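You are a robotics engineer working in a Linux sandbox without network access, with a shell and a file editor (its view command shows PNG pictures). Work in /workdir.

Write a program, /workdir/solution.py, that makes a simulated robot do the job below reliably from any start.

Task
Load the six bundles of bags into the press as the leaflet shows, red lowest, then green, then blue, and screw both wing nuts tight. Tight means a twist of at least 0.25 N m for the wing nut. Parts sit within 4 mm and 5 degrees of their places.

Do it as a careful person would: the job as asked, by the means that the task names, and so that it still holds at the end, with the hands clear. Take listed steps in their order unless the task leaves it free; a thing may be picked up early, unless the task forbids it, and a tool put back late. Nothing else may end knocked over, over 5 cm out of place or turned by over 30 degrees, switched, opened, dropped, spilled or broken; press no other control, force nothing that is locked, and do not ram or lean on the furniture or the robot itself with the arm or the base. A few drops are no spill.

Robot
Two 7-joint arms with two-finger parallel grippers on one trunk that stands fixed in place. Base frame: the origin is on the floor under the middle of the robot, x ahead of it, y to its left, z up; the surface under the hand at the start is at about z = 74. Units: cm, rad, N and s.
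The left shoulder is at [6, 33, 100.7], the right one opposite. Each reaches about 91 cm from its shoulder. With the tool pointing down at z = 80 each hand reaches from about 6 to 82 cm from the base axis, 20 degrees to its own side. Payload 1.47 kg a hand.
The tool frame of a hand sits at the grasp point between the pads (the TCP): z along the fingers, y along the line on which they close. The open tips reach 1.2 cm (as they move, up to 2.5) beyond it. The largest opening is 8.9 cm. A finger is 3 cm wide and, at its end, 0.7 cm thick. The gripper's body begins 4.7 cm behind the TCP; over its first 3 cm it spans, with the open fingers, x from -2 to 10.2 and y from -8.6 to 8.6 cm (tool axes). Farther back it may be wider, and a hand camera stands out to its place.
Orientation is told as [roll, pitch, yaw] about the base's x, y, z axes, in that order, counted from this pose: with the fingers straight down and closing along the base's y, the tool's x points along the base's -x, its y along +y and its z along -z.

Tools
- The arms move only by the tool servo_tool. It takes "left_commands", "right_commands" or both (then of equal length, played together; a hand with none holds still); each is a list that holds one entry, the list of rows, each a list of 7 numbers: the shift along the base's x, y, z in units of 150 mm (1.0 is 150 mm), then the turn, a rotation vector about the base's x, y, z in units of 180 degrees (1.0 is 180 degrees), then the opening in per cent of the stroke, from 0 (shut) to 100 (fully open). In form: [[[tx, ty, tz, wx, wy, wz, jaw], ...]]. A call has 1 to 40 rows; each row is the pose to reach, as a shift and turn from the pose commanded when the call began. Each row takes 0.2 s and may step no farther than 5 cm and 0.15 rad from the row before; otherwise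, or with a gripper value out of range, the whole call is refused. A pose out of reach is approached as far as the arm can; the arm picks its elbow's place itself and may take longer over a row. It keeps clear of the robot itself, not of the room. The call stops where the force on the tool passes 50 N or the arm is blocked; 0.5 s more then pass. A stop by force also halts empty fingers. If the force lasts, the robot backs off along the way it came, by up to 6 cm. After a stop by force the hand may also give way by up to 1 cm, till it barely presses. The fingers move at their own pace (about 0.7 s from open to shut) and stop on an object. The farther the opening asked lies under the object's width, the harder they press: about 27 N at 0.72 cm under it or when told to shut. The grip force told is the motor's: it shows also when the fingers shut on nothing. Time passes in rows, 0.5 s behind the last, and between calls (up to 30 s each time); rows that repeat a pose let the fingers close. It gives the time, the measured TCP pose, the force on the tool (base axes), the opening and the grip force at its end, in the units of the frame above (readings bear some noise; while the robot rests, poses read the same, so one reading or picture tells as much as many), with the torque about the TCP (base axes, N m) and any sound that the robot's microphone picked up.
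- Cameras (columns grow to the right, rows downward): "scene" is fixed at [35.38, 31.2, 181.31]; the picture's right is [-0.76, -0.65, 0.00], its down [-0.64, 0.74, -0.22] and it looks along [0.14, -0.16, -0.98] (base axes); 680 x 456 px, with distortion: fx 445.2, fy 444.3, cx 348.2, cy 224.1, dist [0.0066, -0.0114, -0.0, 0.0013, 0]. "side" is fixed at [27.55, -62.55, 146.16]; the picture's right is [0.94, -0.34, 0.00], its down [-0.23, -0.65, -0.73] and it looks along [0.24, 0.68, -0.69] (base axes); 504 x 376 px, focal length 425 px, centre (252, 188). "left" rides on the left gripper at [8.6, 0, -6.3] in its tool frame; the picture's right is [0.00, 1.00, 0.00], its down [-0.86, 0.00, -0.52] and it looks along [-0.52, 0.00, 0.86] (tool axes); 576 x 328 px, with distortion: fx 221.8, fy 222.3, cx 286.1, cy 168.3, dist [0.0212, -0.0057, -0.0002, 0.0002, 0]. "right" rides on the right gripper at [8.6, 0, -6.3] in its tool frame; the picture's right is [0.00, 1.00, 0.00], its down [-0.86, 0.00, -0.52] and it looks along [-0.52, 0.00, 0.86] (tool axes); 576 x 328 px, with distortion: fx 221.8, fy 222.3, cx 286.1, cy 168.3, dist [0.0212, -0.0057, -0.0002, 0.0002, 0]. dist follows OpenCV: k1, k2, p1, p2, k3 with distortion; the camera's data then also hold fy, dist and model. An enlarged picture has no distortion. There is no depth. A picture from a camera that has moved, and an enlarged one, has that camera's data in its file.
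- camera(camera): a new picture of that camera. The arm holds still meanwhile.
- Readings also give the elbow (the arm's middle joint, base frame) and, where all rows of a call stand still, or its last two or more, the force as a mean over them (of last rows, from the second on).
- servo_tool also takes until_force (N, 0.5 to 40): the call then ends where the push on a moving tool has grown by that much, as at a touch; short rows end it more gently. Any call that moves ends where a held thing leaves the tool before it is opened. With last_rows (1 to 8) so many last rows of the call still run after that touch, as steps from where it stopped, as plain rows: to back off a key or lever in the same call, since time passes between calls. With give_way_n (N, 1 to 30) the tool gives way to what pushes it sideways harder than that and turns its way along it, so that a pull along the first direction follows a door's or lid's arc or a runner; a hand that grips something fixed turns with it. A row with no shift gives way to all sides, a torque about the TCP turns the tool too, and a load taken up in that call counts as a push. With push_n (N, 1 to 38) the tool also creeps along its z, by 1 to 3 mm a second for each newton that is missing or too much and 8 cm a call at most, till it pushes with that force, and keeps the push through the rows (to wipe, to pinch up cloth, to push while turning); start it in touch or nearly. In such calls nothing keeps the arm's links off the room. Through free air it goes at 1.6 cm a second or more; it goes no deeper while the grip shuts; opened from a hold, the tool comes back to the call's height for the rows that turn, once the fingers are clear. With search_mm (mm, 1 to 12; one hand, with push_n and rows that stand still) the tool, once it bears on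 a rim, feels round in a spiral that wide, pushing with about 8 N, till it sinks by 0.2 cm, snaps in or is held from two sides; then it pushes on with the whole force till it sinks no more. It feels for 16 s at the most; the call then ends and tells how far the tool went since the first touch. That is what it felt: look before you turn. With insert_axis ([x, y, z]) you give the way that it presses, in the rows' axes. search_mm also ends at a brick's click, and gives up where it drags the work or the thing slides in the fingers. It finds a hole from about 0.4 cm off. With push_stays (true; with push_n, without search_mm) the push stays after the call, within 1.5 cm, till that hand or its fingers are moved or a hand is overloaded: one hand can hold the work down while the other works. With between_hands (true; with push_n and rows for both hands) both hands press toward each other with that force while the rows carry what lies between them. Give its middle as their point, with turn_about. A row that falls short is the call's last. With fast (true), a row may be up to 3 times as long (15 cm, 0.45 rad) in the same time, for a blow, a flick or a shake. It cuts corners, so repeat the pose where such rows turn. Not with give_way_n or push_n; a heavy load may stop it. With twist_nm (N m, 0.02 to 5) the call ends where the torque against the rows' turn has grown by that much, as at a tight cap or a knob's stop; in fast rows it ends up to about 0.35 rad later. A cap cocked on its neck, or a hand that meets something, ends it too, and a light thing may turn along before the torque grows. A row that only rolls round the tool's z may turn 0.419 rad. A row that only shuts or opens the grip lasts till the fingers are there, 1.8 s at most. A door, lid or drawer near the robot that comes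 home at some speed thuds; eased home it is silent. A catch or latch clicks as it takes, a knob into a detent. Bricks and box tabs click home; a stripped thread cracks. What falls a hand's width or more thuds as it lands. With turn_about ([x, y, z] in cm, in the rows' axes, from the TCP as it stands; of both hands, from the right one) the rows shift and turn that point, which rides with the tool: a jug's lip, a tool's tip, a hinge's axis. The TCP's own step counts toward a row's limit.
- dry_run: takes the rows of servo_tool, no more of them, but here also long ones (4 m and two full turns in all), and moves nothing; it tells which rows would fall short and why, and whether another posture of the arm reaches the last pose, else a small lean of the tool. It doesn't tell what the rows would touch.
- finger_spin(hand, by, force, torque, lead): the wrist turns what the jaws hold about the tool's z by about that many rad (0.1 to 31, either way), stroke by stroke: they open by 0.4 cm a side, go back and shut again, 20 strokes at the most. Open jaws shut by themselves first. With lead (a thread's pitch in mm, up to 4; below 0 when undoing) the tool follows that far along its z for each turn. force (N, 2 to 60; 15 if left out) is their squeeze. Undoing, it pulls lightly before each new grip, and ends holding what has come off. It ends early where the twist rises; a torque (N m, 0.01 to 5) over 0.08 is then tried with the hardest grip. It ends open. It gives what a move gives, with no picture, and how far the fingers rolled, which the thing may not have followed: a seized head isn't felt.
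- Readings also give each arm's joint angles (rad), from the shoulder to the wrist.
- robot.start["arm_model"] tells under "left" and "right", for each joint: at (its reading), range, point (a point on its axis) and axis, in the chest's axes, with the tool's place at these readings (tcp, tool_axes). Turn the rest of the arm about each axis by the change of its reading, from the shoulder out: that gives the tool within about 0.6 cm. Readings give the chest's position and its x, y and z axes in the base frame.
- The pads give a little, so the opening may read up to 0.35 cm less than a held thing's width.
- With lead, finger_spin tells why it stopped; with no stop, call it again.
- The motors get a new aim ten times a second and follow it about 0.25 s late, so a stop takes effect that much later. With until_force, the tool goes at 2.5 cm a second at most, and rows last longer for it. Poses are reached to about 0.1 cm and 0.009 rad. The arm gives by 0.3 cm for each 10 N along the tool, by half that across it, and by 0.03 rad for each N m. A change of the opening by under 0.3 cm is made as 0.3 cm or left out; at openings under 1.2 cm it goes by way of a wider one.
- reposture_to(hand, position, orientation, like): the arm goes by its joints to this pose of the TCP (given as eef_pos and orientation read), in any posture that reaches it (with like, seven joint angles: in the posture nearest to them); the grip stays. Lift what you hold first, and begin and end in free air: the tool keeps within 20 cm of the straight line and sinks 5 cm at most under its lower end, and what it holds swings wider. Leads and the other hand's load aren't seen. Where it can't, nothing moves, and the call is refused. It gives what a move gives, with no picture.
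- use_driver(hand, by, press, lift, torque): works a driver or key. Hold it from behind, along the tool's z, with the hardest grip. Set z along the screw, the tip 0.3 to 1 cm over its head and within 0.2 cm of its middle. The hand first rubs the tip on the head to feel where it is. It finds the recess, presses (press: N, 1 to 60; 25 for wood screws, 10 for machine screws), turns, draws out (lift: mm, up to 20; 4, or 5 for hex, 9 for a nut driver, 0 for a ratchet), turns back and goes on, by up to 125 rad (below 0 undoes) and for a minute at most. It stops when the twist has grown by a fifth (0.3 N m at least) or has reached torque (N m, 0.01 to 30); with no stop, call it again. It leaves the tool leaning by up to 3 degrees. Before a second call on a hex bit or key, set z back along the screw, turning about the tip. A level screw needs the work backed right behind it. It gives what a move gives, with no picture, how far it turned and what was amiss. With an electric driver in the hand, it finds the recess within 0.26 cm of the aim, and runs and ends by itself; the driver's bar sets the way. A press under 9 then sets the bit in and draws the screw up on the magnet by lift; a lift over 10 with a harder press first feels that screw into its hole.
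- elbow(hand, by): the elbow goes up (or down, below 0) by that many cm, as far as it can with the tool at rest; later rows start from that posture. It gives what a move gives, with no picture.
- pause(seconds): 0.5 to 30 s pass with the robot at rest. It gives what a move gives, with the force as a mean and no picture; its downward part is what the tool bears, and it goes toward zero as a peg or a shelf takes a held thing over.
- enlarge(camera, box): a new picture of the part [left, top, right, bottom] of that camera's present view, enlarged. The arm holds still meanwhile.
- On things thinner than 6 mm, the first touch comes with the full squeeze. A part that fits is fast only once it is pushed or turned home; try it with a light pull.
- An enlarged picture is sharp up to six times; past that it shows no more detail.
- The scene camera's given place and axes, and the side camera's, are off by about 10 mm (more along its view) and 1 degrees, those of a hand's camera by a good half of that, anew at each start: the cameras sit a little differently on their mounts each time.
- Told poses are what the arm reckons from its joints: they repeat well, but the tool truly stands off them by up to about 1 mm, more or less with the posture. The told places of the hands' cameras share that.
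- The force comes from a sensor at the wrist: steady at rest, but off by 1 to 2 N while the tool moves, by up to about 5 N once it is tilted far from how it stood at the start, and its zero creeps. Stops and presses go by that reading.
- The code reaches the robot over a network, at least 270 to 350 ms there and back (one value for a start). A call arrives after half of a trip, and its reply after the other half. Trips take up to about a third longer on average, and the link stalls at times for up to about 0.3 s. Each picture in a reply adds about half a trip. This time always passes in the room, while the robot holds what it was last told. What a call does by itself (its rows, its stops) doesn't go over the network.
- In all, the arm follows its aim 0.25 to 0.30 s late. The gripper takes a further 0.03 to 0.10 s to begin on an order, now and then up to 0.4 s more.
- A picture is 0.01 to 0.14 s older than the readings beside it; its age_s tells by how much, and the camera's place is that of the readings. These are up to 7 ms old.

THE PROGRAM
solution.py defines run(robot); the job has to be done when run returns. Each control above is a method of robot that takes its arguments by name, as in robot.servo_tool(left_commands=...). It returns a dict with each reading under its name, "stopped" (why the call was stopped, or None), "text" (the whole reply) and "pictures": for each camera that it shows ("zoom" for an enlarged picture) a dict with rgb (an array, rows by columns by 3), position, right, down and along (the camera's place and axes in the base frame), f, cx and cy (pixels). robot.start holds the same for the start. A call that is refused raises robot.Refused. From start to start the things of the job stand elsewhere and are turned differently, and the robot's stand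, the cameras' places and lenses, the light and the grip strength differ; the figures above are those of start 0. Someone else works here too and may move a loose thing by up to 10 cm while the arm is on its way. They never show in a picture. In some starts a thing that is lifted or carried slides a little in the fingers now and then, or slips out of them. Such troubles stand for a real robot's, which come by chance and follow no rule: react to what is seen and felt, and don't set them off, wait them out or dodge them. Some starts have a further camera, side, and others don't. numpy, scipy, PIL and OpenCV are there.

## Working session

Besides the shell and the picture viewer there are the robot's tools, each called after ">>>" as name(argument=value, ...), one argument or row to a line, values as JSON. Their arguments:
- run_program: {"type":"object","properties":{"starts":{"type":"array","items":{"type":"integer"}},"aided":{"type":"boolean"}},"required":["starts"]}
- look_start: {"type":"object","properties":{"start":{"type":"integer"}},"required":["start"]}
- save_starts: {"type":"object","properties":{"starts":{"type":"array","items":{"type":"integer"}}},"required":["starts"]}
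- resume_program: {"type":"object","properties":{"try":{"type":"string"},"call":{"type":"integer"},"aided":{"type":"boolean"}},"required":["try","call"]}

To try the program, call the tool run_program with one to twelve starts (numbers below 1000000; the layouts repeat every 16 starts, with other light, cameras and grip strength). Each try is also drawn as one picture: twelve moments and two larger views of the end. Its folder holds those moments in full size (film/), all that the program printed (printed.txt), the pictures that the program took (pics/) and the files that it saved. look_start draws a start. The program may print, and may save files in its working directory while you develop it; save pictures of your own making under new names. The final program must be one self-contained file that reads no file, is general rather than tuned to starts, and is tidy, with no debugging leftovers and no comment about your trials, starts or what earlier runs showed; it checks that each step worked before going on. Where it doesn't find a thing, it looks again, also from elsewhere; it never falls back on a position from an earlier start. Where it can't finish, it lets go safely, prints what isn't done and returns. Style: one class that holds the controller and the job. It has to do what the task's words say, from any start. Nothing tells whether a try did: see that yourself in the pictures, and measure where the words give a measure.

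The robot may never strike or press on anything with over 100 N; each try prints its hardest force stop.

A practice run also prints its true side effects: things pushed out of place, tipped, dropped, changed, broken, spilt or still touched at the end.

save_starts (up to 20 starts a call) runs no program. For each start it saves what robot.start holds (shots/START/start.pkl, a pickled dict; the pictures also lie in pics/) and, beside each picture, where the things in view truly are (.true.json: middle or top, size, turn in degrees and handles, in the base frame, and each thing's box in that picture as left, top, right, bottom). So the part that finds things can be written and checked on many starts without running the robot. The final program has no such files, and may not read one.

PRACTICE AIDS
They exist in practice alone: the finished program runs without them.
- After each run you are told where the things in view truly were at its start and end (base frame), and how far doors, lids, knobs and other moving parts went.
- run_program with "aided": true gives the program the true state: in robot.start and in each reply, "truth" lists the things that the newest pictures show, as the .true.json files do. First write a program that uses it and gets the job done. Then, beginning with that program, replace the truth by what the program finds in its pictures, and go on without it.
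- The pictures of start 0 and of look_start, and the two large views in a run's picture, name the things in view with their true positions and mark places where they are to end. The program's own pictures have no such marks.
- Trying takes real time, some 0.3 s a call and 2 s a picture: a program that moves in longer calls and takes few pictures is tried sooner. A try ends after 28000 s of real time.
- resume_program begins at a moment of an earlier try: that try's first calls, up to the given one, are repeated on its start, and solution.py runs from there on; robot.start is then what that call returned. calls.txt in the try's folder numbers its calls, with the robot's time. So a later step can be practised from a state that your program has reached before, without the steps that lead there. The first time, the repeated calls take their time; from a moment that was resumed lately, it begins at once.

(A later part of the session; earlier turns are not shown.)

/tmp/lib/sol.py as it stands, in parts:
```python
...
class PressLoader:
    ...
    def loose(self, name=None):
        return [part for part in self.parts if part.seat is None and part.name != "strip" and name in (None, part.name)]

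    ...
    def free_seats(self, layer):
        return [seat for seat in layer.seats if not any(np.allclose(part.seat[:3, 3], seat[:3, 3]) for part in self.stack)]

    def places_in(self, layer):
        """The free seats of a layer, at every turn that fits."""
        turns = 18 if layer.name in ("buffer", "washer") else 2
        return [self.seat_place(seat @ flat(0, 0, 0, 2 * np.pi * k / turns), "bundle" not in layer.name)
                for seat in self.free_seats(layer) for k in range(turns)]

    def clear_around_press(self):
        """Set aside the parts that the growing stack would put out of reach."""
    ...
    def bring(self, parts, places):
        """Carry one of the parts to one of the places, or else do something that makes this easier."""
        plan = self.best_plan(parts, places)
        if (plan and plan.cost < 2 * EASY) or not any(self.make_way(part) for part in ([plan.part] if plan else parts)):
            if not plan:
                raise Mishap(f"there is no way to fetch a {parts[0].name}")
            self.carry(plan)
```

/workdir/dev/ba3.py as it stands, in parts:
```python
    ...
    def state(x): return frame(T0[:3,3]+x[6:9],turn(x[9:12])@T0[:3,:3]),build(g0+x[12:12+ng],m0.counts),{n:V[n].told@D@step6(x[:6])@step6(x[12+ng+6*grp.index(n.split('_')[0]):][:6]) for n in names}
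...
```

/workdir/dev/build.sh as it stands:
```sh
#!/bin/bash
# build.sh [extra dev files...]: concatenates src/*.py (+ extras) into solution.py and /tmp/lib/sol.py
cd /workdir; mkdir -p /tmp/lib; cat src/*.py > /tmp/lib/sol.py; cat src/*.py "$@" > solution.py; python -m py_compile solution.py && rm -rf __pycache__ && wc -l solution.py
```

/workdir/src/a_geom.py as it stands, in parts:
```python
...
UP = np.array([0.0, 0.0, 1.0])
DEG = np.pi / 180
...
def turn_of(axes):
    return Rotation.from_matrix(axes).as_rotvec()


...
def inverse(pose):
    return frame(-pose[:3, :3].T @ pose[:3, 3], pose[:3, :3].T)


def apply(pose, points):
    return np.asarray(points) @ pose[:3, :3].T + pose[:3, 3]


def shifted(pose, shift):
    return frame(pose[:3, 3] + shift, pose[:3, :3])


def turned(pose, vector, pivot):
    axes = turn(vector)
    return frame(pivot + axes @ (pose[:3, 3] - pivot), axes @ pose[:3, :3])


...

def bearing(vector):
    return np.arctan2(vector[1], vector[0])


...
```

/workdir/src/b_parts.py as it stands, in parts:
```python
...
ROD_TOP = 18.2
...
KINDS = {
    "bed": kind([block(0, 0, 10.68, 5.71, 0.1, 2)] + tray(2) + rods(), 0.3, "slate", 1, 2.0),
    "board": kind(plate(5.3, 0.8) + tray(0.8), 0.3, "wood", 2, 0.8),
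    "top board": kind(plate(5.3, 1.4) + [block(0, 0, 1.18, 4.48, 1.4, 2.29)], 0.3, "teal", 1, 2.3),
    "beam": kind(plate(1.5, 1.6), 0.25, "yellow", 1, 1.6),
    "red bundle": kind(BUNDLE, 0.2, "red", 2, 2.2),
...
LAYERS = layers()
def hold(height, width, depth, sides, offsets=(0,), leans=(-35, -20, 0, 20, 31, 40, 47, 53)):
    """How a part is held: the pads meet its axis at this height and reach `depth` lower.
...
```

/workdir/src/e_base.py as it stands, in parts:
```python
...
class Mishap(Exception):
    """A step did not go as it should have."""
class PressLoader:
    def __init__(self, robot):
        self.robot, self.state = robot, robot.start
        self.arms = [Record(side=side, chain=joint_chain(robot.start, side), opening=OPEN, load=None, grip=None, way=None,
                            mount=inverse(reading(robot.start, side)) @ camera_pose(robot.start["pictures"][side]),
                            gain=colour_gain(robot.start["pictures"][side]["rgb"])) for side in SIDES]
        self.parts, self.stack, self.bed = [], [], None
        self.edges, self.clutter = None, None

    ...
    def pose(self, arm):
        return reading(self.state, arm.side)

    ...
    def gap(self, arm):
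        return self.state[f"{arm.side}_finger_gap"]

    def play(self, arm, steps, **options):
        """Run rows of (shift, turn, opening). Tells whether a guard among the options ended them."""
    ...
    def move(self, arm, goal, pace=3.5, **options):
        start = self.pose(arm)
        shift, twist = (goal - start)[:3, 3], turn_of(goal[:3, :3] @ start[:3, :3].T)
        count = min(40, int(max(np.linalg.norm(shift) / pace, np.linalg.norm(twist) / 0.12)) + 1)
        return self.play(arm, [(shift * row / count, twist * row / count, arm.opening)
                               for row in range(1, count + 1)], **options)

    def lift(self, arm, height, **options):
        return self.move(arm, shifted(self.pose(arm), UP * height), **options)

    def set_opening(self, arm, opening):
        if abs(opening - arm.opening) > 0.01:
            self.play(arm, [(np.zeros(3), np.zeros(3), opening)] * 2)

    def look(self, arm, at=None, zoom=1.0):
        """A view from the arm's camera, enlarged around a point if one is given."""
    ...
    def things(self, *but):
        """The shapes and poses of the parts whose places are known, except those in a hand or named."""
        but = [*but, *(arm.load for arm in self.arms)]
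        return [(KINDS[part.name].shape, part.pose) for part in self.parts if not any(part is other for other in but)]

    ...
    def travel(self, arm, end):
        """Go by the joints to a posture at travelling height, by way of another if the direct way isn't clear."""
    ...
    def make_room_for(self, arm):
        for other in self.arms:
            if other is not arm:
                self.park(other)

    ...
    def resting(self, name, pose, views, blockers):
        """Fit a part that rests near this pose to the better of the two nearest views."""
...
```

```bash
cd /workdir; cat /tmp/o1; echo ---; cat /tmp/o2; ls runs; ls runs/011_start3; tail -5 runs/011_start3/calls.txt
```

```text
0 109s [move blu(64,26) l4.0/31->blu(48,2)] [move buf(74,8) l2.8/20->buf(54,11)] [move buf(74,18) l2.2/-20->buf(36,20)] 33s red l2.9/40 [move gre(60,37) l1.1/0->gre(45,-10)] [drag red(63,48) 0.1->red(60,44)] red l6.9/-20 boa l0.3/0 gre r2.8/40 gre r3.2/31 boa l0.0/0 blu r2.5/40 blu l2.8/31 top l0.2/0 bea l4.7/20 buf l1.7/-20 buf r2.1/-20 was r0.8/20 was r1.4/31
9 67s [move buf(72,10) l1.6/-20->buf(48,2)] 12s red r2.7/31 red l4.6/20 boa l0.5/0 gre r3.5/-20 gre l3.8/20 boa l0.7/-20 [move bea(74,29) l1.6/0->bea(48,-13)] [drag blu(88,37) 2.0->blu(77,32)] [move blu(77,32) l3.0/0->blu(39,-13)] blu r2.5/-35 [drag blu(83,-31) 0.3->blu(81,-29)] blu r4.3/31 top l0.2/0 bea r0.9/-20 buf r1.7/-20 buf r8.5/53 was r0.8/20 was r1.0/20
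---
1 81s [move gre(75,8) l7.3/-20->gre(39,2)] 9s red r2.6/-35 red l5.2/-20 boa l0.4/0 gre r2.5/-35 gre l4.7/-20 boa r0.7/31 blu r3.3/20 [drag blu(64,44) 0.3->blu(59,37)] blu l4.1/-20 top l0.3/20 bea l1.5/20 buf l1.6/0 buf r1.7/20 was r0.8/20 was r1.4/31
7 78s [move buf(76,-2) l5.4/20->buf(39,5)] 11s red l3.0/31 red r5.5/40 boa l0.2/20 [drag gre(65,41) 0.3->gre(63,41)] gre l8.4/53 [drag gre(88,-29) 1.6->gre(79,-42)] gre r4.4/40 boa l0.7/20 blu r2.8/-20 blu r3.4/40 top l0.4/0 bea l1.7/20 buf l1.7/20 buf l1.7/-20 was r0.8/20 was r1.2/31
002_start0
003_start0
004_start0
005_start2
006_start2
007_start2
008_start16
008_start17
008_start18
008_start19
009_start14
010_start14
011_start0
011_start1
011_start3
011_start7
012_start10
012_start11
012_start12
012_start13
012_start14
012_start15
012_start2
012_start4
012_start5
012_start6
012_start8
012_start9
013_start0
calls.txt
film
film.png
pics
printed.txt
solution.py
world.pkl
28 56.4 s camera
29 63.5 s reposture_to
30 63.8 s camera
31 65.6 s reposture_to
32 66.0 s camera
```

```bash
cd /workdir; cat > src/g_carry.py <<'EOF'

    # ------------------------------------------------------------ picking up and putting down

    def feel(self, arm, goal, force=3.0):
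        """Go toward the goal till the hand is there or bears on something. Gives the distance that is left."""
        left = np.inf
        while True:
            stopped, before = self.move(arm, goal, pace=0.5, until_force=force), left
            self.check_hold(arm)
            left = np.linalg.norm((goal - self.pose(arm))[:3, 3])
            if not stopped or left < 0.1 or left > before - 0.25:
                return left

    def check_hold(self, arm):
        if arm.load and self.gap(arm) < arm.hold.width - 0.6:
            raise Mishap(f"the {arm.load.name} is not in the fingers")

    def approach(self, arm, part, way, opening):
        """Hover over a resting part and measure it afresh. Gives the way's goal, put right for that."""
        self.make_room_for(arm)
        self.set_opening(arm, opening)
        self.travel(arm, way.path[0])
        arm.way = way
        self.move(arm, shifted(way.goal, UP * way.rise))
        shape = KINDS[part.name].shape
        view = self.look(arm, apply(part.pose, shape.middle), 2) if shape.radius < 4 else self.look(arm)
        seen = self.resting(part.name, part.pose, [view], self.things(part))
        if seen.support < 0.55:
            raise Mishap(f"the {part.name} is not where it was")
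        change, part.pose = level(seen.pose @ inverse(part.pose), part.pose[:3, 3], shape), seen.pose
        self.move(arm, shifted(change @ way.goal, UP * way.rise))
        return change @ way.goal

    def withdraw(self, arm):
        """Go straight up, and back to where the arm's way began."""
        way, arm.way = arm.way, None
        if way:
            self.lift(arm, max(0, way.goal[2, 3] + way.rise - self.pose(arm)[2, 3]), pace=2)
            self.move(arm, way.high)

    def pick(self, plan):
        arm, part = plan.arm, plan.part
        goal = self.approach(arm, part, plan.pick, plan.hold.width + 1.2)
        if self.feel(arm, goal) > 0.3:
            raise Mishap(f"something is in the way at the {part.name}")
        self.set_opening(arm, plan.hold.width - 1.0)
        arm.load, arm.hold, arm.grip = part, plan.hold, inverse(self.pose(arm)) @ part.pose
        self.check_hold(arm)
        self.lift(arm, 3, pace=0.7)
        self.withdraw(arm)
        self.check_hold(arm)

    def measure_grip(self, arm, view, doubt):
        """See how the load sits in the fingers."""
        hand = self.pose(arm)
        seen = fit([view], KINDS[arm.load.name].shape, hand @ arm.grip,
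                   doubt * np.array([0.5, 0.1, 0.4, DEG, 6 * DEG, DEG]), hand[:3, :3])
        if seen.support < 0.5:
            raise Mishap(f"the {arm.load.name} can't be seen in the fingers")
        arm.grip = inverse(hand) @ seen.pose

    def measure_seat(self, arm, view, place, doubt):
        """Where the view shows a place in the press to be: by the rods, or else by the tray that it lies in."""
        base = self.bed if place.threaded else next(part for part in self.stack[::-1] if "bundle" not in part.name)
        blockers = [(KINDS[part.name].shape, part.pose) for part in self.stack if part is not base]
        if arm.load:
            blockers.append((KINDS[arm.load.name].shape, self.pose(arm) @ arm.grip))
        seen = fit([view], KINDS[base.name].shape, self.bed.pose @ base.seat,
                   doubt * np.array([0.4, 0.4, 0.2, 0.3 * DEG, 0.3 * DEG, 1.5 * DEG]), blockers=blockers)
        if seen.support < 0.5:
            raise Mishap("the press is not where it was")
        return seen.pose @ inverse(base.seat) @ place.seat

    def thread_on(self, arm, goal):
        """Slip the load over the rods' tips."""
        tips = shifted(goal, UP * (self.bed.pose[2, 3] + ROD_TOP - (goal @ arm.grip)[2, 3]))
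        depth = min(1.5, tips[2, 3] - goal[2, 3])
        if self.feel(arm, shifted(tips, -UP * depth)) > depth - 0.7:
            self.play(arm, [(np.zeros(3), np.zeros(3), arm.opening)] * 2, push_n=4, search_mm=4, insert_axis=[0, 0, -1])
            if self.pose(arm)[2, 3] > tips[2, 3] - 0.6:
                raise Mishap(f"the {arm.load.name} does not go onto the rods")

    def deliver(self, plan):
        arm, part, way, place = plan.arm, plan.part, plan.put, plan.place
        shape = KINDS[part.name].shape
        self.make_room_for(arm)
        self.travel(arm, way.path[0])
        self.check_hold(arm)
        view, target = self.look(arm), place.pose
        self.measure_grip(arm, view, 1)
        if place.seat is not None:
            target = self.measure_seat(arm, view, place, 1.5)
        arm.way = way
        self.move(arm, shifted(target @ inverse(arm.grip), UP * way.rise + way.aside))
        if place.seat is not None:
            view = self.look(arm, (self.pose(arm) @ arm.grip)[:3, 3], 2) if shape.radius < 4 else self.look(arm)
            self.measure_grip(arm, view, 0.5)
            target = self.measure_seat(arm, view, place, 0.5)
        goal = target @ inverse(arm.grip)
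        self.move(arm, shifted(goal, UP * way.rise), pace=2)
        if place.threaded:
            self.thread_on(arm, goal)
            goal = shifted(self.pose(arm), UP * (goal - self.pose(arm))[2, 3])
        left = self.feel(arm, shifted(goal, -UP * 0.6))
        print("left", round(left, 2))
        if left > 1.2:
            raise Mishap(f"the {part.name} does not go down to its place")
        part.pose = self.pose(arm) @ arm.grip
        self.set_opening(arm, arm.hold.width + 0.6)
        arm.load = None
        self.lift(arm, 3, pace=1)
        self.lift(arm, way.rise - 3)
        view = self.look(arm)
        self.withdraw(arm)
        if place.seat is not None:
            part.seat = place.seat
            self.stack.append(part)
            part.pose = self.bed.pose @ place.seat

    def carry(self, plan):
        if plan.arm.load is None:
            self.pick(plan)
        self.deliver(plan)

    def drag(self, plan):
        arm, part = plan.arm, plan.part
        goal = self.approach(arm, part, plan.press, 0)
        if not 0.2 < self.feel(arm, shifted(goal, -UP * 0.8)) < 1.4:
            raise Mishap(f"the top of the {part.name} is not where it should be")
        self.move(arm, shifted(self.pose(arm), plan.shift), pace=0.5, push_n=4, insert_axis=[0, 0, -1])
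        part.pose = shifted(part.pose, plan.shift)
        self.lift(arm, 2, pace=1)
        self.withdraw(arm)
EOF
python - <<'EOF'
import re
p='/workdir/src/a_geom.py'; s=open(p).read()
s=s.replace('''def bearing(vector):''','''def level(change, pivot, shape):
    """The part of a change of pose that shifts the pivot and turns about the vertical."""
    return shifted(turned(np.eye(4), UP * turn_of(change[:3, :3]), pivot), apply(change, pivot) - pivot)


def bearing(vector):''')
open(p,'w').write(s)
p='/workdir/src/e_base.py'; s=open(p).read()
s=s.replace("load=None, grip=None, way=None,","load=None, hold=None,\n                            grip=None, way=None,")
open(p,'w').write(s)
EOF
cat > dev/h.py <<'EOF'


# ---- dev harness: logs calls and fits, dumps the world after each step
import pickle, time, traceback, os, sys, json
np.set_printoptions(precision=2, suppress=True, linewidth=170)
TN={'press bed':'bed','press board':'board','top board':'top board','press beam':'beam','red banded bundle':'red bundle','green banded bundle':'green bundle','blue banded bundle':'blue bundle','rubber buffer':'buffer','washer':'washer','wing nut':'nut'}
class Counting:
    def __init__(s, robot, start, n): s.r, s.start, s.n, s.truth, s.Refused, s.quiet = robot, start, n, None, robot.Refused, True
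    def __getattr__(s, k):
        f = getattr(s.r, k)
        def g(**kw):
            r = f(**kw); s.n += 1
            if 'truth' in r and r['truth']: s.truth = r['truth']
            opts = {a: b for a, b in kw.items() if 'commands' not in a and a not in ('position', 'orientation', 'like')}
            side = kw.get('hand') or ('left' if 'left_commands' in kw else 'right')
            line = f"{s.n} {k} {opts}"
            if side + '_eef_pos' in r:
                line += f" t={r['time_s']} {side[0]} p={np.array(r[side+'_eef_pos'])} F={np.array(r[side+'_ft_force'])} T={np.array(r[side+'_ft_torque'])} gap={r[side+'_finger_gap']} g={r[side+'_grip_force']}"
            if r.get('stopped'): line += f" STOP {r['stopped']}"
            extra = [l for l in r.get('text', '').split('\n') if l and not l.startswith(('left_', 'right_', 'time_s', 'chest'))]
            open('log.txt', 'a').write(line + '\n' + ''.join('      | ' + l[:300] + '\n' for l in extra if k not in ('camera', 'enlarge')))
            return r
        return g
def say(*a):
    line = ' '.join(str(x) for x in a); open('log.txt', 'a').write('## ' + line + '\n')
def ft(P, arm): return np.array(P.state[arm.side + '_ft_force']), np.array(P.state[arm.side + '_ft_torque'])
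def p6(T): return f'{T[:3,3]} {np.degrees(turn_of(T[:3,:3])).round(1)}'
def dump(P, tag=''):
    d = {k: v for k, v in P.__dict__.items() if k != 'robot' and not callable(v)}
    d['state'] = {k: v for k, v in d['state'].items() if k != 'pictures'}
    pickle.dump(dict(world=d, start={k: v for k, v in P.robot.start.items()}), open(f'w{P.robot.n:04d}.pkl', 'wb'))
    say('dump', P.robot.n, tag)
def restore(robot, path, n):
    D = pickle.load(open(path, 'rb'))
    P = PressLoader.__new__(PressLoader); P.__dict__.update(D['world'])
    for a in P.arms:
        if not hasattr(a, 'hold'): a.hold = None
    P.robot = Counting(robot, D['start'], n)
    P.state = P.robot.pause(seconds=0.5)
    return P
def instrument(P, keep=True):
    global fit
    plain = fit
    def logged(views, shape, pose, spread, axes=np.eye(3), blockers=(), searches=(1, 0.3)):
        r = plain(views, shape, pose, spread, axes, blockers, searches)
        name = next((k for k, v in KINDS.items() if v.shape is shape), '?')
        mid = apply(r.pose, shape.middle); t = ''
        tr = [x for x in (P.robot.truth or []) if TN.get(x.get('name')) == name and 'middle' in x]
        if tr:
            x = min(tr, key=lambda x: np.linalg.norm(np.array(x['middle']) - mid))
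            t = f" vs truth {mid - np.array(x['middle'])} yaw {np.degrees(bearing(r.pose[:3,0])):.1f}/{x.get('turn')}"
        say(f'fit {name} sup {r.support:.2f} n {r.points} moved {mid - apply(pose, shape.middle)} {np.degrees(turn_of(r.pose[:3,:3] @ pose[:3,:3].T)).round(1)}{t}')
        if keep:
            os.makedirs('fits', exist_ok=True); v = views[0]
            k = len(os.listdir('fits'))
            pickle.dump(dict(view=Record(rgb=v.rgb, focal=v.focal, centre=v.centre, pose=v.pose, blockers=v.blockers), name=name, pose=pose, spread=spread, axes=axes, blockers=list(blockers), result=r), open(f'fits/{P.robot.n:04d}_{k}.pkl', 'wb'))
        return r
    fit = logged
EOF
cat > dev/t1.py <<'EOF'
def run(robot):
    P = restore(robot, '/tmp/world_3.pkl', 32); instrument(P)
    try:
        P.clear_around_press()
        for layer in LAYERS[:4]:
            while P.free_seats(layer):
                P.bring(P.loose(layer.name), P.places_in(layer)); dump(P, layer.name)
    except Exception:
        traceback.print_exc(file=sys.stdout)
EOF
dev/build.sh dev/h.py dev/t1.py; cat /tmp/o1 | cut -c1-700 | tail -n +3; cat /tmp/o2 | cut -c1-700 | tail -n +3; python - <<'EOF'
import json,glob
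f=sorted(glob.glob('/workdir/shots/3/pics/*.true.json'))[0]; d=json.load(open(f)); print(json.dumps(d)[:900])
EOF
```

```text
1463 solution.py
14 53s 2s red r3.5/20 red l5.0/20 boa l0.3/0 gre l5.0/20 gre r6.3/53 boa l0.0/0 blu r2.3/40 blu l6.9/-20 top l0.2/0 bea l3.7/31 buf l1.7/-20 buf l3.0/0 was r0.9/20 was r1.5/40
{"time_s": 0.0, "things": [{"name": "press bed", "centre": [64.1, 1.1, 83.1], "size": [21.5, 11.5, 18.2], "yaw": -93.0, "tilt": 0, "foot_top_z": [74.0, 92.2], "box": [47, 181, 239, 308]}, {"name": "red banded bundle", "centre": [63.5, 42.3, 75.1], "size": [5.0, 9.5, 2.2], "yaw": -100.0, "tilt": 0, "foot_top_z": [74.0, 76.2], "box": [374, 183, 422, 231]}, {"name": "red banded bundle", "centre": [83.8, -41.1, 75.1], "size": [5.0, 9.5, 2.2], "yaw": -37.0, "tilt": 0, "foot_top_z": [74.0, 76.2], "box": [-14, 260, 45, 294]}, {"name": "press board", "centre": [45.0, 32.2, 74.8], "size": [21.0, 10.6, 1.7], "yaw": 63.0, "tilt": 0, "foot_top_z": [74.0, 75.7], "box": [281, 38, 438, 166]}, {"name": "green banded bundle", "centre": [56.1, -40.2, 75.1], "size": [5.0, 9.5, 2.2], "yaw": 100.0, "tilt": 0, "foot_top_z": [74.0, 76.2]}, {"name": "green banded bundle", "centre": [63.0, 32.9, 75.1], "size": [
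```

```bash
cd /workdir; sed -i "s/'middle' in x/'centre' in x/; s/x\['middle'\]/x['centre']/g; s/x.get('turn')/x.get('yaw')/" dev/h.py; dev/build.sh dev/h.py dev/t1.py
```

```text
1463 solution.py
```

>>> resume_program(
  try="runs/011_start3",
  call=32,
  aided=true,
)

```text
start 3: the program ran to its end; ended at 310 s after 115 calls; force stops 0; side effects: none; picture: runs/014_start3/film.png
truly, at the start (base frame, cm): press bed middle [64.1, 1.1, 83.1], turned -93.0 degrees; red banded bundle middle [63.5, 42.3, 75.1], turned -100.0 degrees; red banded bundle middle [83.8, -41.1, 75.1], turned -37.0 degrees; press board middle [45.0, 32.2, 74.8], turned 63.0 degrees; green banded bundle middle [56.1, -40.2, 75.1], turned 100.0 degrees; green banded bundle middle [63.0, 32.9, 75.1], turned -111.0 degrees; press board middle [36.7, -18.4, 74.8], turned -1.0 degrees; blue banded bundle middle [68.1, 22.5, 75.1], turned 64.0 degrees; blue banded bundle middle [60.1, -17.4, 75.1], turned -171.0 degrees; top board middle [50.8, 4.2, 75.1], turned -90.0 degrees; press beam middle [82.2, 33.9, 74.8], turned 63.0 degrees; rubber buffer middle [59.7, 17.9, 74.9], turned -94.0 degrees; rubber buffer middle [37.2, 4.1, 74.9], turned 25.0 degrees; washer middle [74.6, -11.3, 75.9], turned -90.0 degrees; washer middle [74.6, -17.3, 75.9], turned -90.0 degrees; wing nut middle [58.5, -29.8, 74.9], turned 102.0 degrees
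truly, at the end (base frame, cm): press bed middle [64.1, 1.1, 83.1], turned -93.0 degrees; red banded bundle middle [63.8, -2.5, 77.1], turned 87.0 degrees; red banded bundle middle [64.4, 4.8, 77.1], turned -93.0 degrees; press board middle [45.0, 32.2, 74.8], turned 63.0 degrees; green banded bundle middle [56.1, -40.2, 75.1], turned 100.0 degrees; green banded bundle middle [29.1, 0.1, 75.1], turned -94.0 degrees; press board middle [64.2, 1.1, 79.0], turned 87.0 degrees; blue banded bundle middle [68.1, 22.5, 75.1], turned 64.0 degrees; blue banded bundle middle [60.1, -17.4, 75.1], turned -171.0 degrees; top board middle [50.8, 4.2, 75.1], turned -90.0 degrees; press beam middle [82.2, 33.9, 74.8], turned 63.0 degrees; rubber buffer middle [59.7, 17.9, 74.9], turned -94.0 degrees; rubber buffer middle [37.2, 4.1, 74.9], turned 25.0 degrees; washer middle [74.6, -11.3, 75.9], turned -90.0 degrees; washer middle [74.6, -17.3, 75.9], turned -90.0 degrees; wing nut middle [58.5, -29.8, 74.9], turned 102.0 degrees
left 0.66
left 0.56
left 0.52
left 0.54
Traceback (most recent call last):
  File "solution.py", line 1461, in run
    P.bring(P.loose(layer.name), P.places_in(layer)); dump(P, layer.name)
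    ~~~~~~~^^^^^^^^^^^^^^^^^^^^^^^^^^^^^^^^^^^^^^^^^
  File "solution.py", line 1263, in bring
    self.carry(plan)
    ~~~~~~~~~~^^^^^^
  File "solution.py", line 1385, in carry
    self.pick(plan)
    ~~~~~~~~~^^^^^^
  File "solution.py", line 1311, in pick
    self.check_hold(arm)
    ~~~~~~~~~~~~~~~^^^^^
  File "solution.py", line 1279, in check_hold
    raise Mishap(f"the {arm.load.name} is not in the fingers")
<run_path>.Mishap: the green bundle is not in the fingers
```

```bash
cd /workdir; cut -c1-220 runs/014_start3/log.txt | head -150
```

```text
33 pause {'seconds': 0.5} t=67.6 r p=[ 75.3  -41.83 105.02] F=[-0.1 -0.1  0.3] T=[ 0.01  0.04 -0.01] gap=8.89 g=0.0
34 servo_tool {} t=73.0 r p=[ 75.3  -41.83 105.02] F=[ 0.  -0.1  0.3] T=[0.01 0.06 0.  ] gap=6.19 g=0.1
      | right joints allow a turn about the tool's z of: [3.316, -3.491]
35 reposture_to {'hand': 'right'} t=76.2 r p=[ 77.88 -43.18 104.05] F=[0.1 0.3 0.9] T=[-0.08  0.03 -0.03] gap=6.19 g=0.1
36 servo_tool {} t=78.4 r p=[ 81.73 -43.89  85.73] F=[-0.3  0.2  0.3] T=[-0.05 -0.03 -0.06] gap=6.19 g=0.0
      | right joints allow a turn about the tool's z of: [4.712, -1.396]
37 camera {'camera': 'right'}
## fit red bundle sup 1.00 n 266 moved [-0.06  0.05 -0.07] [-0.   0.   0.2] vs truth [ 0.    0.04 -0.07] yaw 142.3/-37.0
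38 servo_tool {} t=80.1 r p=[ 81.71 -43.68  85.71] F=[-0.7  0.3  0.1] T=[-0.04 -0.08 -0.08] gap=6.19 g=0.1
      | right joints allow a turn about the tool's z of: [4.712, -1.396]
39 servo_tool {'until_force': 3.0} t=84.3 r p=[ 81.77 -43.69  77.67] F=[0.  0.1 0.3] T=[-0.03 -0.01 -0.03] gap=6.19 g=0.0
      | right joints allow a turn about the tool's z of: [4.712, -1.396]
40 servo_tool {} t=86.0 r p=[ 81.76 -43.72  77.68] F=[-0.1  0.   0.5] T=[-0.03 -0.01 -0.04] gap=5.02 g=22.5
      | right joints allow a turn about the tool's z of: [4.712, -1.396]
41 servo_tool {} t=87.8 r p=[ 81.73 -43.7   80.6 ] F=[-0.1  0.1 -0.5] T=[-0.03  0.   -0.03] gap=5.02 g=22.8
      | right joints allow a turn about the tool's z of: [4.712, -1.396]
42 servo_tool {} t=89.4 r p=[ 81.79 -43.7   85.79] F=[-0.1  0.1 -0.1] T=[-0.06  0.01 -0.03] gap=5.02 g=22.4
      | right joints allow a turn about the tool's z of: [4.712, -1.396]
43 servo_tool {} t=91.6 r p=[ 77.82 -43.26 104.03] F=[0.2 0.5 0.1] T=[-0.11  0.06 -0.02] gap=5.02 g=22.7
      | right joints allow a turn about the tool's z of: [4.538, -1.571]
44 reposture_to {'hand': 'right'} t=96.6 r p=[ 61.01   5.02 104.03] F=[-0.1 -0.2 -0.2] T=[0.03 0.08 0.01] gap=5.02 g=22.5
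45 camera {'camera': 'right'}
## fit red bundle sup 0.97 n 266 moved [-0.02 -0.03 -0.34] [ 0.2  5.3 -0.4] vs truth [ 0.04 -0.01 -0.07] yaw 86.0/-94.0
## fit bed sup 0.90 n 351 moved [-0.04  0.17  0.02] [0.3 0.1 0.1] vs truth [-0.01  0.2   0.07] yaw 86.3/-93.0
46 servo_tool {} t=99.0 r p=[60.78  5.21 87.86] F=[-0.1 -0.7  0.6] T=[0.07 0.16 0.05] gap=5.02 g=22.8
      | right joints allow a turn about the tool's z of: [2.793, -4.887]
47 camera {'camera': 'right'}
## fit red bundle sup 0.99 n 266 moved [-0.01  0.   -0.01] [-0.  -0.2 -0. ] vs truth [0.16 0.09 0.07] yaw 86.1/-94.0
## fit bed sup 0.86 n 559 moved [0.08 0.12 0.04] [0.2 0.  0. ] vs truth [0.11 0.16 0.09] yaw 86.2/-93.0
48 servo_tool {} t=100.6 r p=[60.77  5.06 87.74] F=[-0.2  0.   0. ] T=[ 0.01  0.11 -0.01] gap=5.02 g=23.0
      | right joints allow a turn about the tool's z of: [2.793, -4.887]
49 servo_tool {'until_force': 3.0} t=105.0 r p=[60.91  5.1  79.92] F=[-0.2 -0.7  0.7] T=[-0.03  0.11 -0.03] gap=5.02 g=23.1 STOP stopped in row 17 (right hand): the force on the tool changed by as much as was asked; the 
      | right joints allow a turn about the tool's z of: [2.793, -5.061]
      | stopped in row 17 (right hand): the force on the tool changed by as much as was asked; the commanded pose now lies on the row's line, as far along as the tool got
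50 servo_tool {'until_force': 3.0} t=106.3 r p=[60.9   5.09 79.91] F=[-0.2 -0.5  0.7] T=[-0.01  0.13 -0.01] gap=5.02 g=22.6 STOP stopped in row 2 (right hand): the force on the tool changed by as much as was asked; the c
      | right joints allow a turn about the tool's z of: [2.793, -5.061]
      | stopped in row 2 (right hand): the force on the tool changed by as much as was asked; the commanded pose now lies on the row's line, as far along as the tool got
51 servo_tool {} t=107.7 r p=[60.85  5.17 79.94] F=[-0.1  0.3  0.3] T=[-0.03  0.06 -0.04] gap=5.59 g=0.1
      | right joints allow a turn about the tool's z of: [2.793, -5.061]
52 servo_tool {} t=109.4 r p=[60.86  5.2  82.96] F=[ 0.2 -0.2  0.2] T=[0.02 0.1  0.  ] gap=5.59 g=0.1
      | right joints allow a turn about the tool's z of: [2.793, -4.887]
53 servo_tool {} t=110.8 r p=[60.92  5.1  87.92] F=[0.  0.  0.6] T=[ 0.    0.1  -0.01] gap=5.59 g=0.1
      | right joints allow a turn about the tool's z of: [2.793, -4.887]
54 camera {'camera': 'right'}
55 servo_tool {} t=112.4 r p=[60.91  5.13 87.91] F=[0.  0.  0.5] T=[-0.01  0.09 -0.02] gap=5.59 g=0.0
      | right joints allow a turn about the tool's z of: [2.793, -4.887]
56 servo_tool {} t=114.2 r p=[ 60.97   5.08 104.04] F=[0.2 0.3 0.3] T=[-0.03  0.08 -0.03] gap=5.59 g=0.1
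      | right joints allow a turn about the tool's z of: [1.92, -4.363]
## dump 56 red bundle
57 reposture_to {'hand': 'right'} t=125.5 r p=[ 29.99 -37.97 109.97] F=[ 0.3 -0.2  0. ] T=[0.03 0.05 0.  ] gap=5.59 g=0.1
58 servo_tool {} t=127.2 l p=[ 29.97  32.98 110.01] F=[ 0.1 -0.3  0.3] T=[ 0.05  0.   -0.01] gap=6.19 g=0.0
      | left joints allow a turn about the tool's z of: [4.887, -4.887]
59 reposture_to {'hand': 'left'} t=130.4 l p=[ 57.08  19.26 115.28] F=[-0.1  0.   0.1] T=[ 0.01 -0.03 -0.01] gap=6.19 g=0.0
60 reposture_to {'hand': 'left'} t=132.8 l p=[ 63.05  32.77 104.  ] F=[ 0.1 -0.2  0.6] T=[ 0.04  0.   -0.01] gap=6.19 g=0.0
61 servo_tool {} t=135.0 l p=[63.17 32.82 85.37] F=[0.1 0.1 0. ] T=[-0.01  0.   -0.01] gap=6.19 g=0.0
      | left joints allow a turn about the tool's z of: [2.793, -4.014]
62 camera {'camera': 'left'}
## fit green bundle sup 0.97 n 347 moved [-0.09  0.05 -0.01] [-0.  -0.1  0.2] vs truth [ 0.02 -0.02 -0.  ] yaw 68.4/-111.0
63 servo_tool {} t=136.6 l p=[63.04 32.85 85.39] F=[ 0.1 -0.2  0.4] T=[ 0.04  0.   -0.01] gap=6.19 g=0.0
      | left joints allow a turn about the tool's z of: [2.793, -4.014]
64 servo_tool {'until_force': 3.0} t=140.8 l p=[62.98 32.93 77.28] F=[ 0.6 -0.1  0.4] T=[0.03 0.07 0.  ] gap=6.19 g=0.0
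      | left joints allow a turn about the tool's z of: [3.316, -4.014]
65 servo_tool {} t=142.3 l p=[62.99 32.93 77.32] F=[ 0.  -0.2  0.6] T=[ 0.05 -0.02  0.  ] gap=5.02 g=22.9
      | left joints allow a turn about the tool's z of: [3.316, -4.014]
66 servo_tool {} t=144.1 l p=[63.04 32.86 80.26] F=[ 0.2  0.  -0.6] T=[0.01 0.02 0.  ] gap=5.02 g=22.9
      | left joints allow a turn about the tool's z of: [3.316, -4.014]
67 servo_tool {} t=145.5 l p=[63.   32.95 85.42] F=[ 0.3 -0.2 -0.3] T=[0.05 0.03 0.  ] gap=5.02 g=22.9
      | left joints allow a turn about the tool's z of: [2.793, -4.014]
68 servo_tool {} t=148.3 l p=[ 63.14  32.84 103.84] F=[ 0.1 -0.1 -0.5] T=[0.03 0.   0.  ] gap=5.02 g=22.3
      | left joints allow a turn about the tool's z of: [2.618, -3.84]
69 reposture_to {'hand': 'left'} t=151.5 l p=[ 35.97  -3.98 103.92] F=[ 0.  -0.1 -0.4] T=[ 0.03 -0.01 -0.01] gap=5.02 g=23.1
70 camera {'camera': 'left'}
## fit green bundle sup 0.99 n 336 moved [-0.05  0.08 -0.04] [-0.3  0.2 -0.2] vs truth [-0.13  0.04 -0.04] yaw 85.8/-94.0
71 servo_tool {} t=154.1 l p=[36.07 -4.05 85.36] F=[0.2 0.  0.1] T=[0.01 0.02 0.  ] gap=5.02 g=22.8
      | left joints allow a turn about the tool's z of: [4.014, -2.269]
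72 servo_tool {} t=155.1 l p=[35.96 -4.08 85.35] F=[ 0.  -0.1 -0.4] T=[ 0.02 -0.01 -0.01] gap=5.02 g=22.8
      | left joints allow a turn about the tool's z of: [4.014, -2.269]
73 servo_tool {'until_force': 3.0} t=159.8 l p=[36.01 -4.05 77.3 ] F=[-0.3  0.2  0.6] T=[-0.02 -0.04 -0.01] gap=5.02 g=22.9 STOP stopped in row 18 (left hand): the force on the tool changed by as much as was asked; the c
      | left joints allow a turn about the tool's z of: [4.538, -2.967]
      | stopped in row 18 (left hand): the force on the tool changed by as much as was asked; the commanded pose now lies on the row's line, as far along as the tool got
74 servo_tool {'until_force': 3.0} t=161.0 l p=[36.   -4.07 77.32] F=[0.2 0.2 0.5] T=[ 0.01  0.07 -0.02] gap=5.02 g=22.8 STOP stopped in row 2 (left hand): the force on the tool changed by as much as was asked; the comma
      | left joints allow a turn about the tool's z of: [4.538, -2.967]
      | stopped in row 2 (left hand): the force on the tool changed by as much as was asked; the commanded pose now lies on the row's line, as far along as the tool got
75 servo_tool {} t=162.4 l p=[36.   -4.07 77.32] F=[ 0.  -0.1  0.1] T=[0.02 0.   0.  ] gap=5.51 g=0.0
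      | left joints allow a turn about the tool's z of: [4.538, -2.967]
76 servo_tool {} t=164.2 l p=[35.99 -4.04 80.32] F=[ 0.1 -0.1  0.3] T=[ 0.02  0.01 -0.01] gap=5.51 g=0.1
      | left joints allow a turn about the tool's z of: [4.538, -2.967]
77 servo_tool {} t=165.4 l p=[35.98 -4.04 85.35] F=[-0.3 -0.2 -0.3] T=[ 0.03 -0.06 -0.02] gap=5.51 g=0.1
      | left joints allow a turn about the tool's z of: [4.014, -2.269]
78 camera {'camera': 'left'}
79 servo_tool {} t=167.0 l p=[36.01 -4.06 85.32] F=[ 0.  -0.1 -0.2] T=[ 0.03 -0.01 -0.01] gap=5.51 g=0.2
      | left joints allow a turn about the tool's z of: [4.014, -2.269]
80 servo_tool {} t=169.2 l p=[ 35.96  -3.98 104.05] F=[ 0.  -0.3  0.3] T=[ 0.06 -0.01 -0.01] gap=5.51 g=0.0
      | left joints allow a turn about the tool's z of: [3.84, -2.094]
## dump 80 red bundle
81 servo_tool {} t=173.3 l p=[ 35.97  -3.97 104.02] F=[ 0.1 -0.2  0.2] T=[ 0.04  0.01 -0.01] gap=0.0 g=19.7
      | left joints allow a turn about the tool's z of: [3.84, -2.094]
82 reposture_to {'hand': 'left'} t=177.4 l p=[ 63.61  42.14 103.9 ] F=[ 0.1 -1.   0.1] T=[ 0.12  0.   -0.01] gap=0.0 g=19.8
83 servo_tool {} t=179.2 l p=[63.76 42.07 87.14] F=[ 0.1 -0.8  0.6] T=[ 0.06  0.01 -0.01] gap=0.0 g=20.2
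      | left joints allow a turn about the tool's z of: [1.92, -5.236]
84 camera {'camera': 'left'}
## fit red bundle sup 1.00 n 337 moved [-0.13  0.03 -0.02] [-0.   0.  -0.1] vs truth [ 0.04  0.02 -0.01] yaw 79.5/-100.0
85 servo_tool {} t=180.8 l p=[63.56 42.09 87.13] F=[ 0.2 -0.8  0.4] T=[0.09 0.02 0.01] gap=0.0 g=20.5
      | left joints allow a turn about the tool's z of: [1.92, -5.236]
86 servo_tool {'until_force': 3.0} t=185.3 l p=[63.54 42.11 79.06] F=[ 0.1 -0.7  1.2] T=[0.07 0.04 0.02] gap=0.0 g=20.0 STOP stopped in row 18 (left hand): the force on the tool changed by as much as was asked; the comma
      | left joints allow a turn about the tool's z of: [2.094, -5.061]
      | stopped in row 18 (left hand): the force on the tool changed by as much as was asked; the commanded pose now lies on the row's line, as far along as the tool got
87 servo_tool {'until_force': 3.0} t=186.6 l p=[63.53 42.1  79.06] F=[ 0.6 -0.6  0.4] T=[0.06 0.07 0.05] gap=0.0 g=20.1 STOP stopped in row 2 (left hand): the force on the tool changed by as much as was asked; the comman
      | left joints allow a turn about the tool's z of: [2.094, -5.061]
      | stopped in row 2 (left hand): the force on the tool changed by as much as was asked; the commanded pose now lies on the row's line, as far along as the tool got
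88 servo_tool {'push_n': 4, 'insert_axis': [0, 0, -1]} t=188.6 l p=[62.23 40.13 79.05] F=[1.2 1.  4.1] T=[0.13 0.03 0.02] gap=0.0 g=18.8
      | left joints allow a turn about the tool's z of: [2.094, -5.061]
89 servo_tool {} t=190.0 l p=[62.17 40.01 80.84] F=[ 0.2 -0.7  0.1] T=[0.09 0.02 0.  ] gap=0.0 g=20.5
      | left joints allow a turn about the tool's z of: [2.094, -5.061]
90 servo_tool {} t=191.7 l p=[62.14 39.98 87.12] F=[ 0.3 -0.5  0.2] T=[0.06 0.03 0.02] gap=0.0 g=20.0
      | left joints allow a turn about the tool's z of: [1.92, -5.236]
91 servo_tool {} t=193.6 l p=[ 63.66  42.12 104.  ] F=[ 0.6 -0.7  0.2] T=[0.1  0.06 0.03] gap=0.0 g=20.2
      | left joints allow a turn about the tool's z of: [1.571, -5.236]
## dump 91 red bundle
92 servo_tool {} t=196.2 l p=[ 63.66  42.15 103.95] F=[ 0.5 -0.7 -0.1] T=[0.12 0.05 0.03] gap=6.19 g=0.1
      | left joints allow a turn about the tool's z of: [1.571, -5.236]
93 reposture_to {'hand': 'left'} t=198.4 l p=[60.38 37.61 99.79] F=[ 0.4 -0.2  0. ] T=[0.04 0.05 0.01] gap=6.19 g=0.1
94 reposture_to {'hand': 'left'} t=200.0 l p=[ 56.3   38.57 103.98] F=[ 0.3 -0.6  0.2] T=[ 0.09  0.04 -0.04] gap=6.19 g=0.0
95 servo_tool {} t=202.8 l p=[65.27 39.7  85.76] F=[ 0.4 -0.1  0.1] T=[ 0.03  0.03 -0.02] gap=6.19 g=0.1
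      | left joints allow a turn about the tool's z of: [2.793, -3.665]
96 camera {'camera': 'left'}
## fit red bundle sup 0.95 n 347 moved [0.02 0.24 0.  ] [-0.  -0.   6.4] vs truth [-0.07  0.05 -0.01] yaw 85.8/-94.0
97 servo_tool {} t=204.5 l p=[65.33 40.19 85.72] F=[0.4 0.  0.1] T=[-0.01  0.04  0.  ] gap=6.19 g=0.1
      | left joints allow a turn about the tool's z of: [2.793, -3.665]
98 servo_tool {'until_force': 3.0} t=208.7 l p=[65.36 40.26 77.67] F=[ 0.6 -0.1  0.1] T=[ 0.02  0.06 -0.02] gap=6.19 g=0.0
      | left joints allow a turn about the tool's z of: [2.967, -3.665]
99 servo_tool {} t=210.1 l p=[65.36 40.26 77.68] F=[ 0.4 -0.2  1. ] T=[-0.01  0.08 -0.03] gap=5.02 g=22.7
      | left joints allow a turn about the tool's z of: [2.967, -3.665]
100 servo_tool {} t=212.1 l p=[65.38 40.25 80.69] F=[ 0.6  0.  -0.6] T=[ 0.01  0.04 -0.02] gap=5.02 g=22.6
      | left joints allow a turn about the tool's z of: [2.793, -3.665]
101 servo_tool {} t=213.5 l p=[65.36 40.29 85.62] F=[ 0.3  0.4 -1.2] T=[-0.05  0.04  0.  ] gap=5.02 g=21.8
      | left joints allow a turn about the tool's z of: [2.793, -3.665]
102 servo_tool {} t=215.6 l p=[ 56.31  38.66 104.03] F=[ 0.5  0.5 -1.6] T=[-0.04  0.06  0.  ] gap=5.02 g=22.5
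      | left joints allow a turn about the tool's z of: [2.793, -4.014]
103 reposture_to {'hand': 'left'} t=219.4 l p=[ 60.8   -2.35 104.02] F=[ 0.  -0.4 -0.8] T=[0.07 0.   0.01] gap=5.02 g=22.6
104 camera {'camera': 'left'}
## fit red bundle sup 0.95 n 337 moved [ 0.14 -0.07 -0.06] [0.6 0.4 0.1] vs truth [ 0.16 -0.08 -0.04] yaw -93.7/87.0
## fit bed sup 0.77 n 1037 moved [-0.04 -0.05  0.06] [0.1 0.2 0.1] vs truth [-0.01 -0.02  0.11] yaw 86.3/-93.0
105 servo_tool {} t=221.8 l p=[60.6  -2.22 87.78] F=[-0.1 -0.7 -0.9] T=[ 0.11 -0.02  0.02] gap=5.02 g=22.4
      | left joints allow a turn about the tool's z of: [0.873, -6.283]
106 camera {'camera': 'left'}
## fit red bundle sup 0.96 n 339 moved [-0.02 -0.01  0.01] [-0.4 -0.  -0. ] vs truth [ 0.17 -0.08 -0.04] yaw -93.6/87.0
## fit bed sup 0.78 n 873 moved [-0.   -0.04  0.05] [-0.1 -0.   0.1] vs truth [ 0.03 -0.01  0.1 ] yaw 86.3/-93.0
107 servo_tool {} t=223.6 l p=[60.63 -2.29 87.75] F=[ 0.1 -0.3 -1. ] T=[ 0.05  0.   -0.01] gap=5.02 g=22.4
      | left joints allow a turn about the tool's z of: [0.873, -6.283]
```

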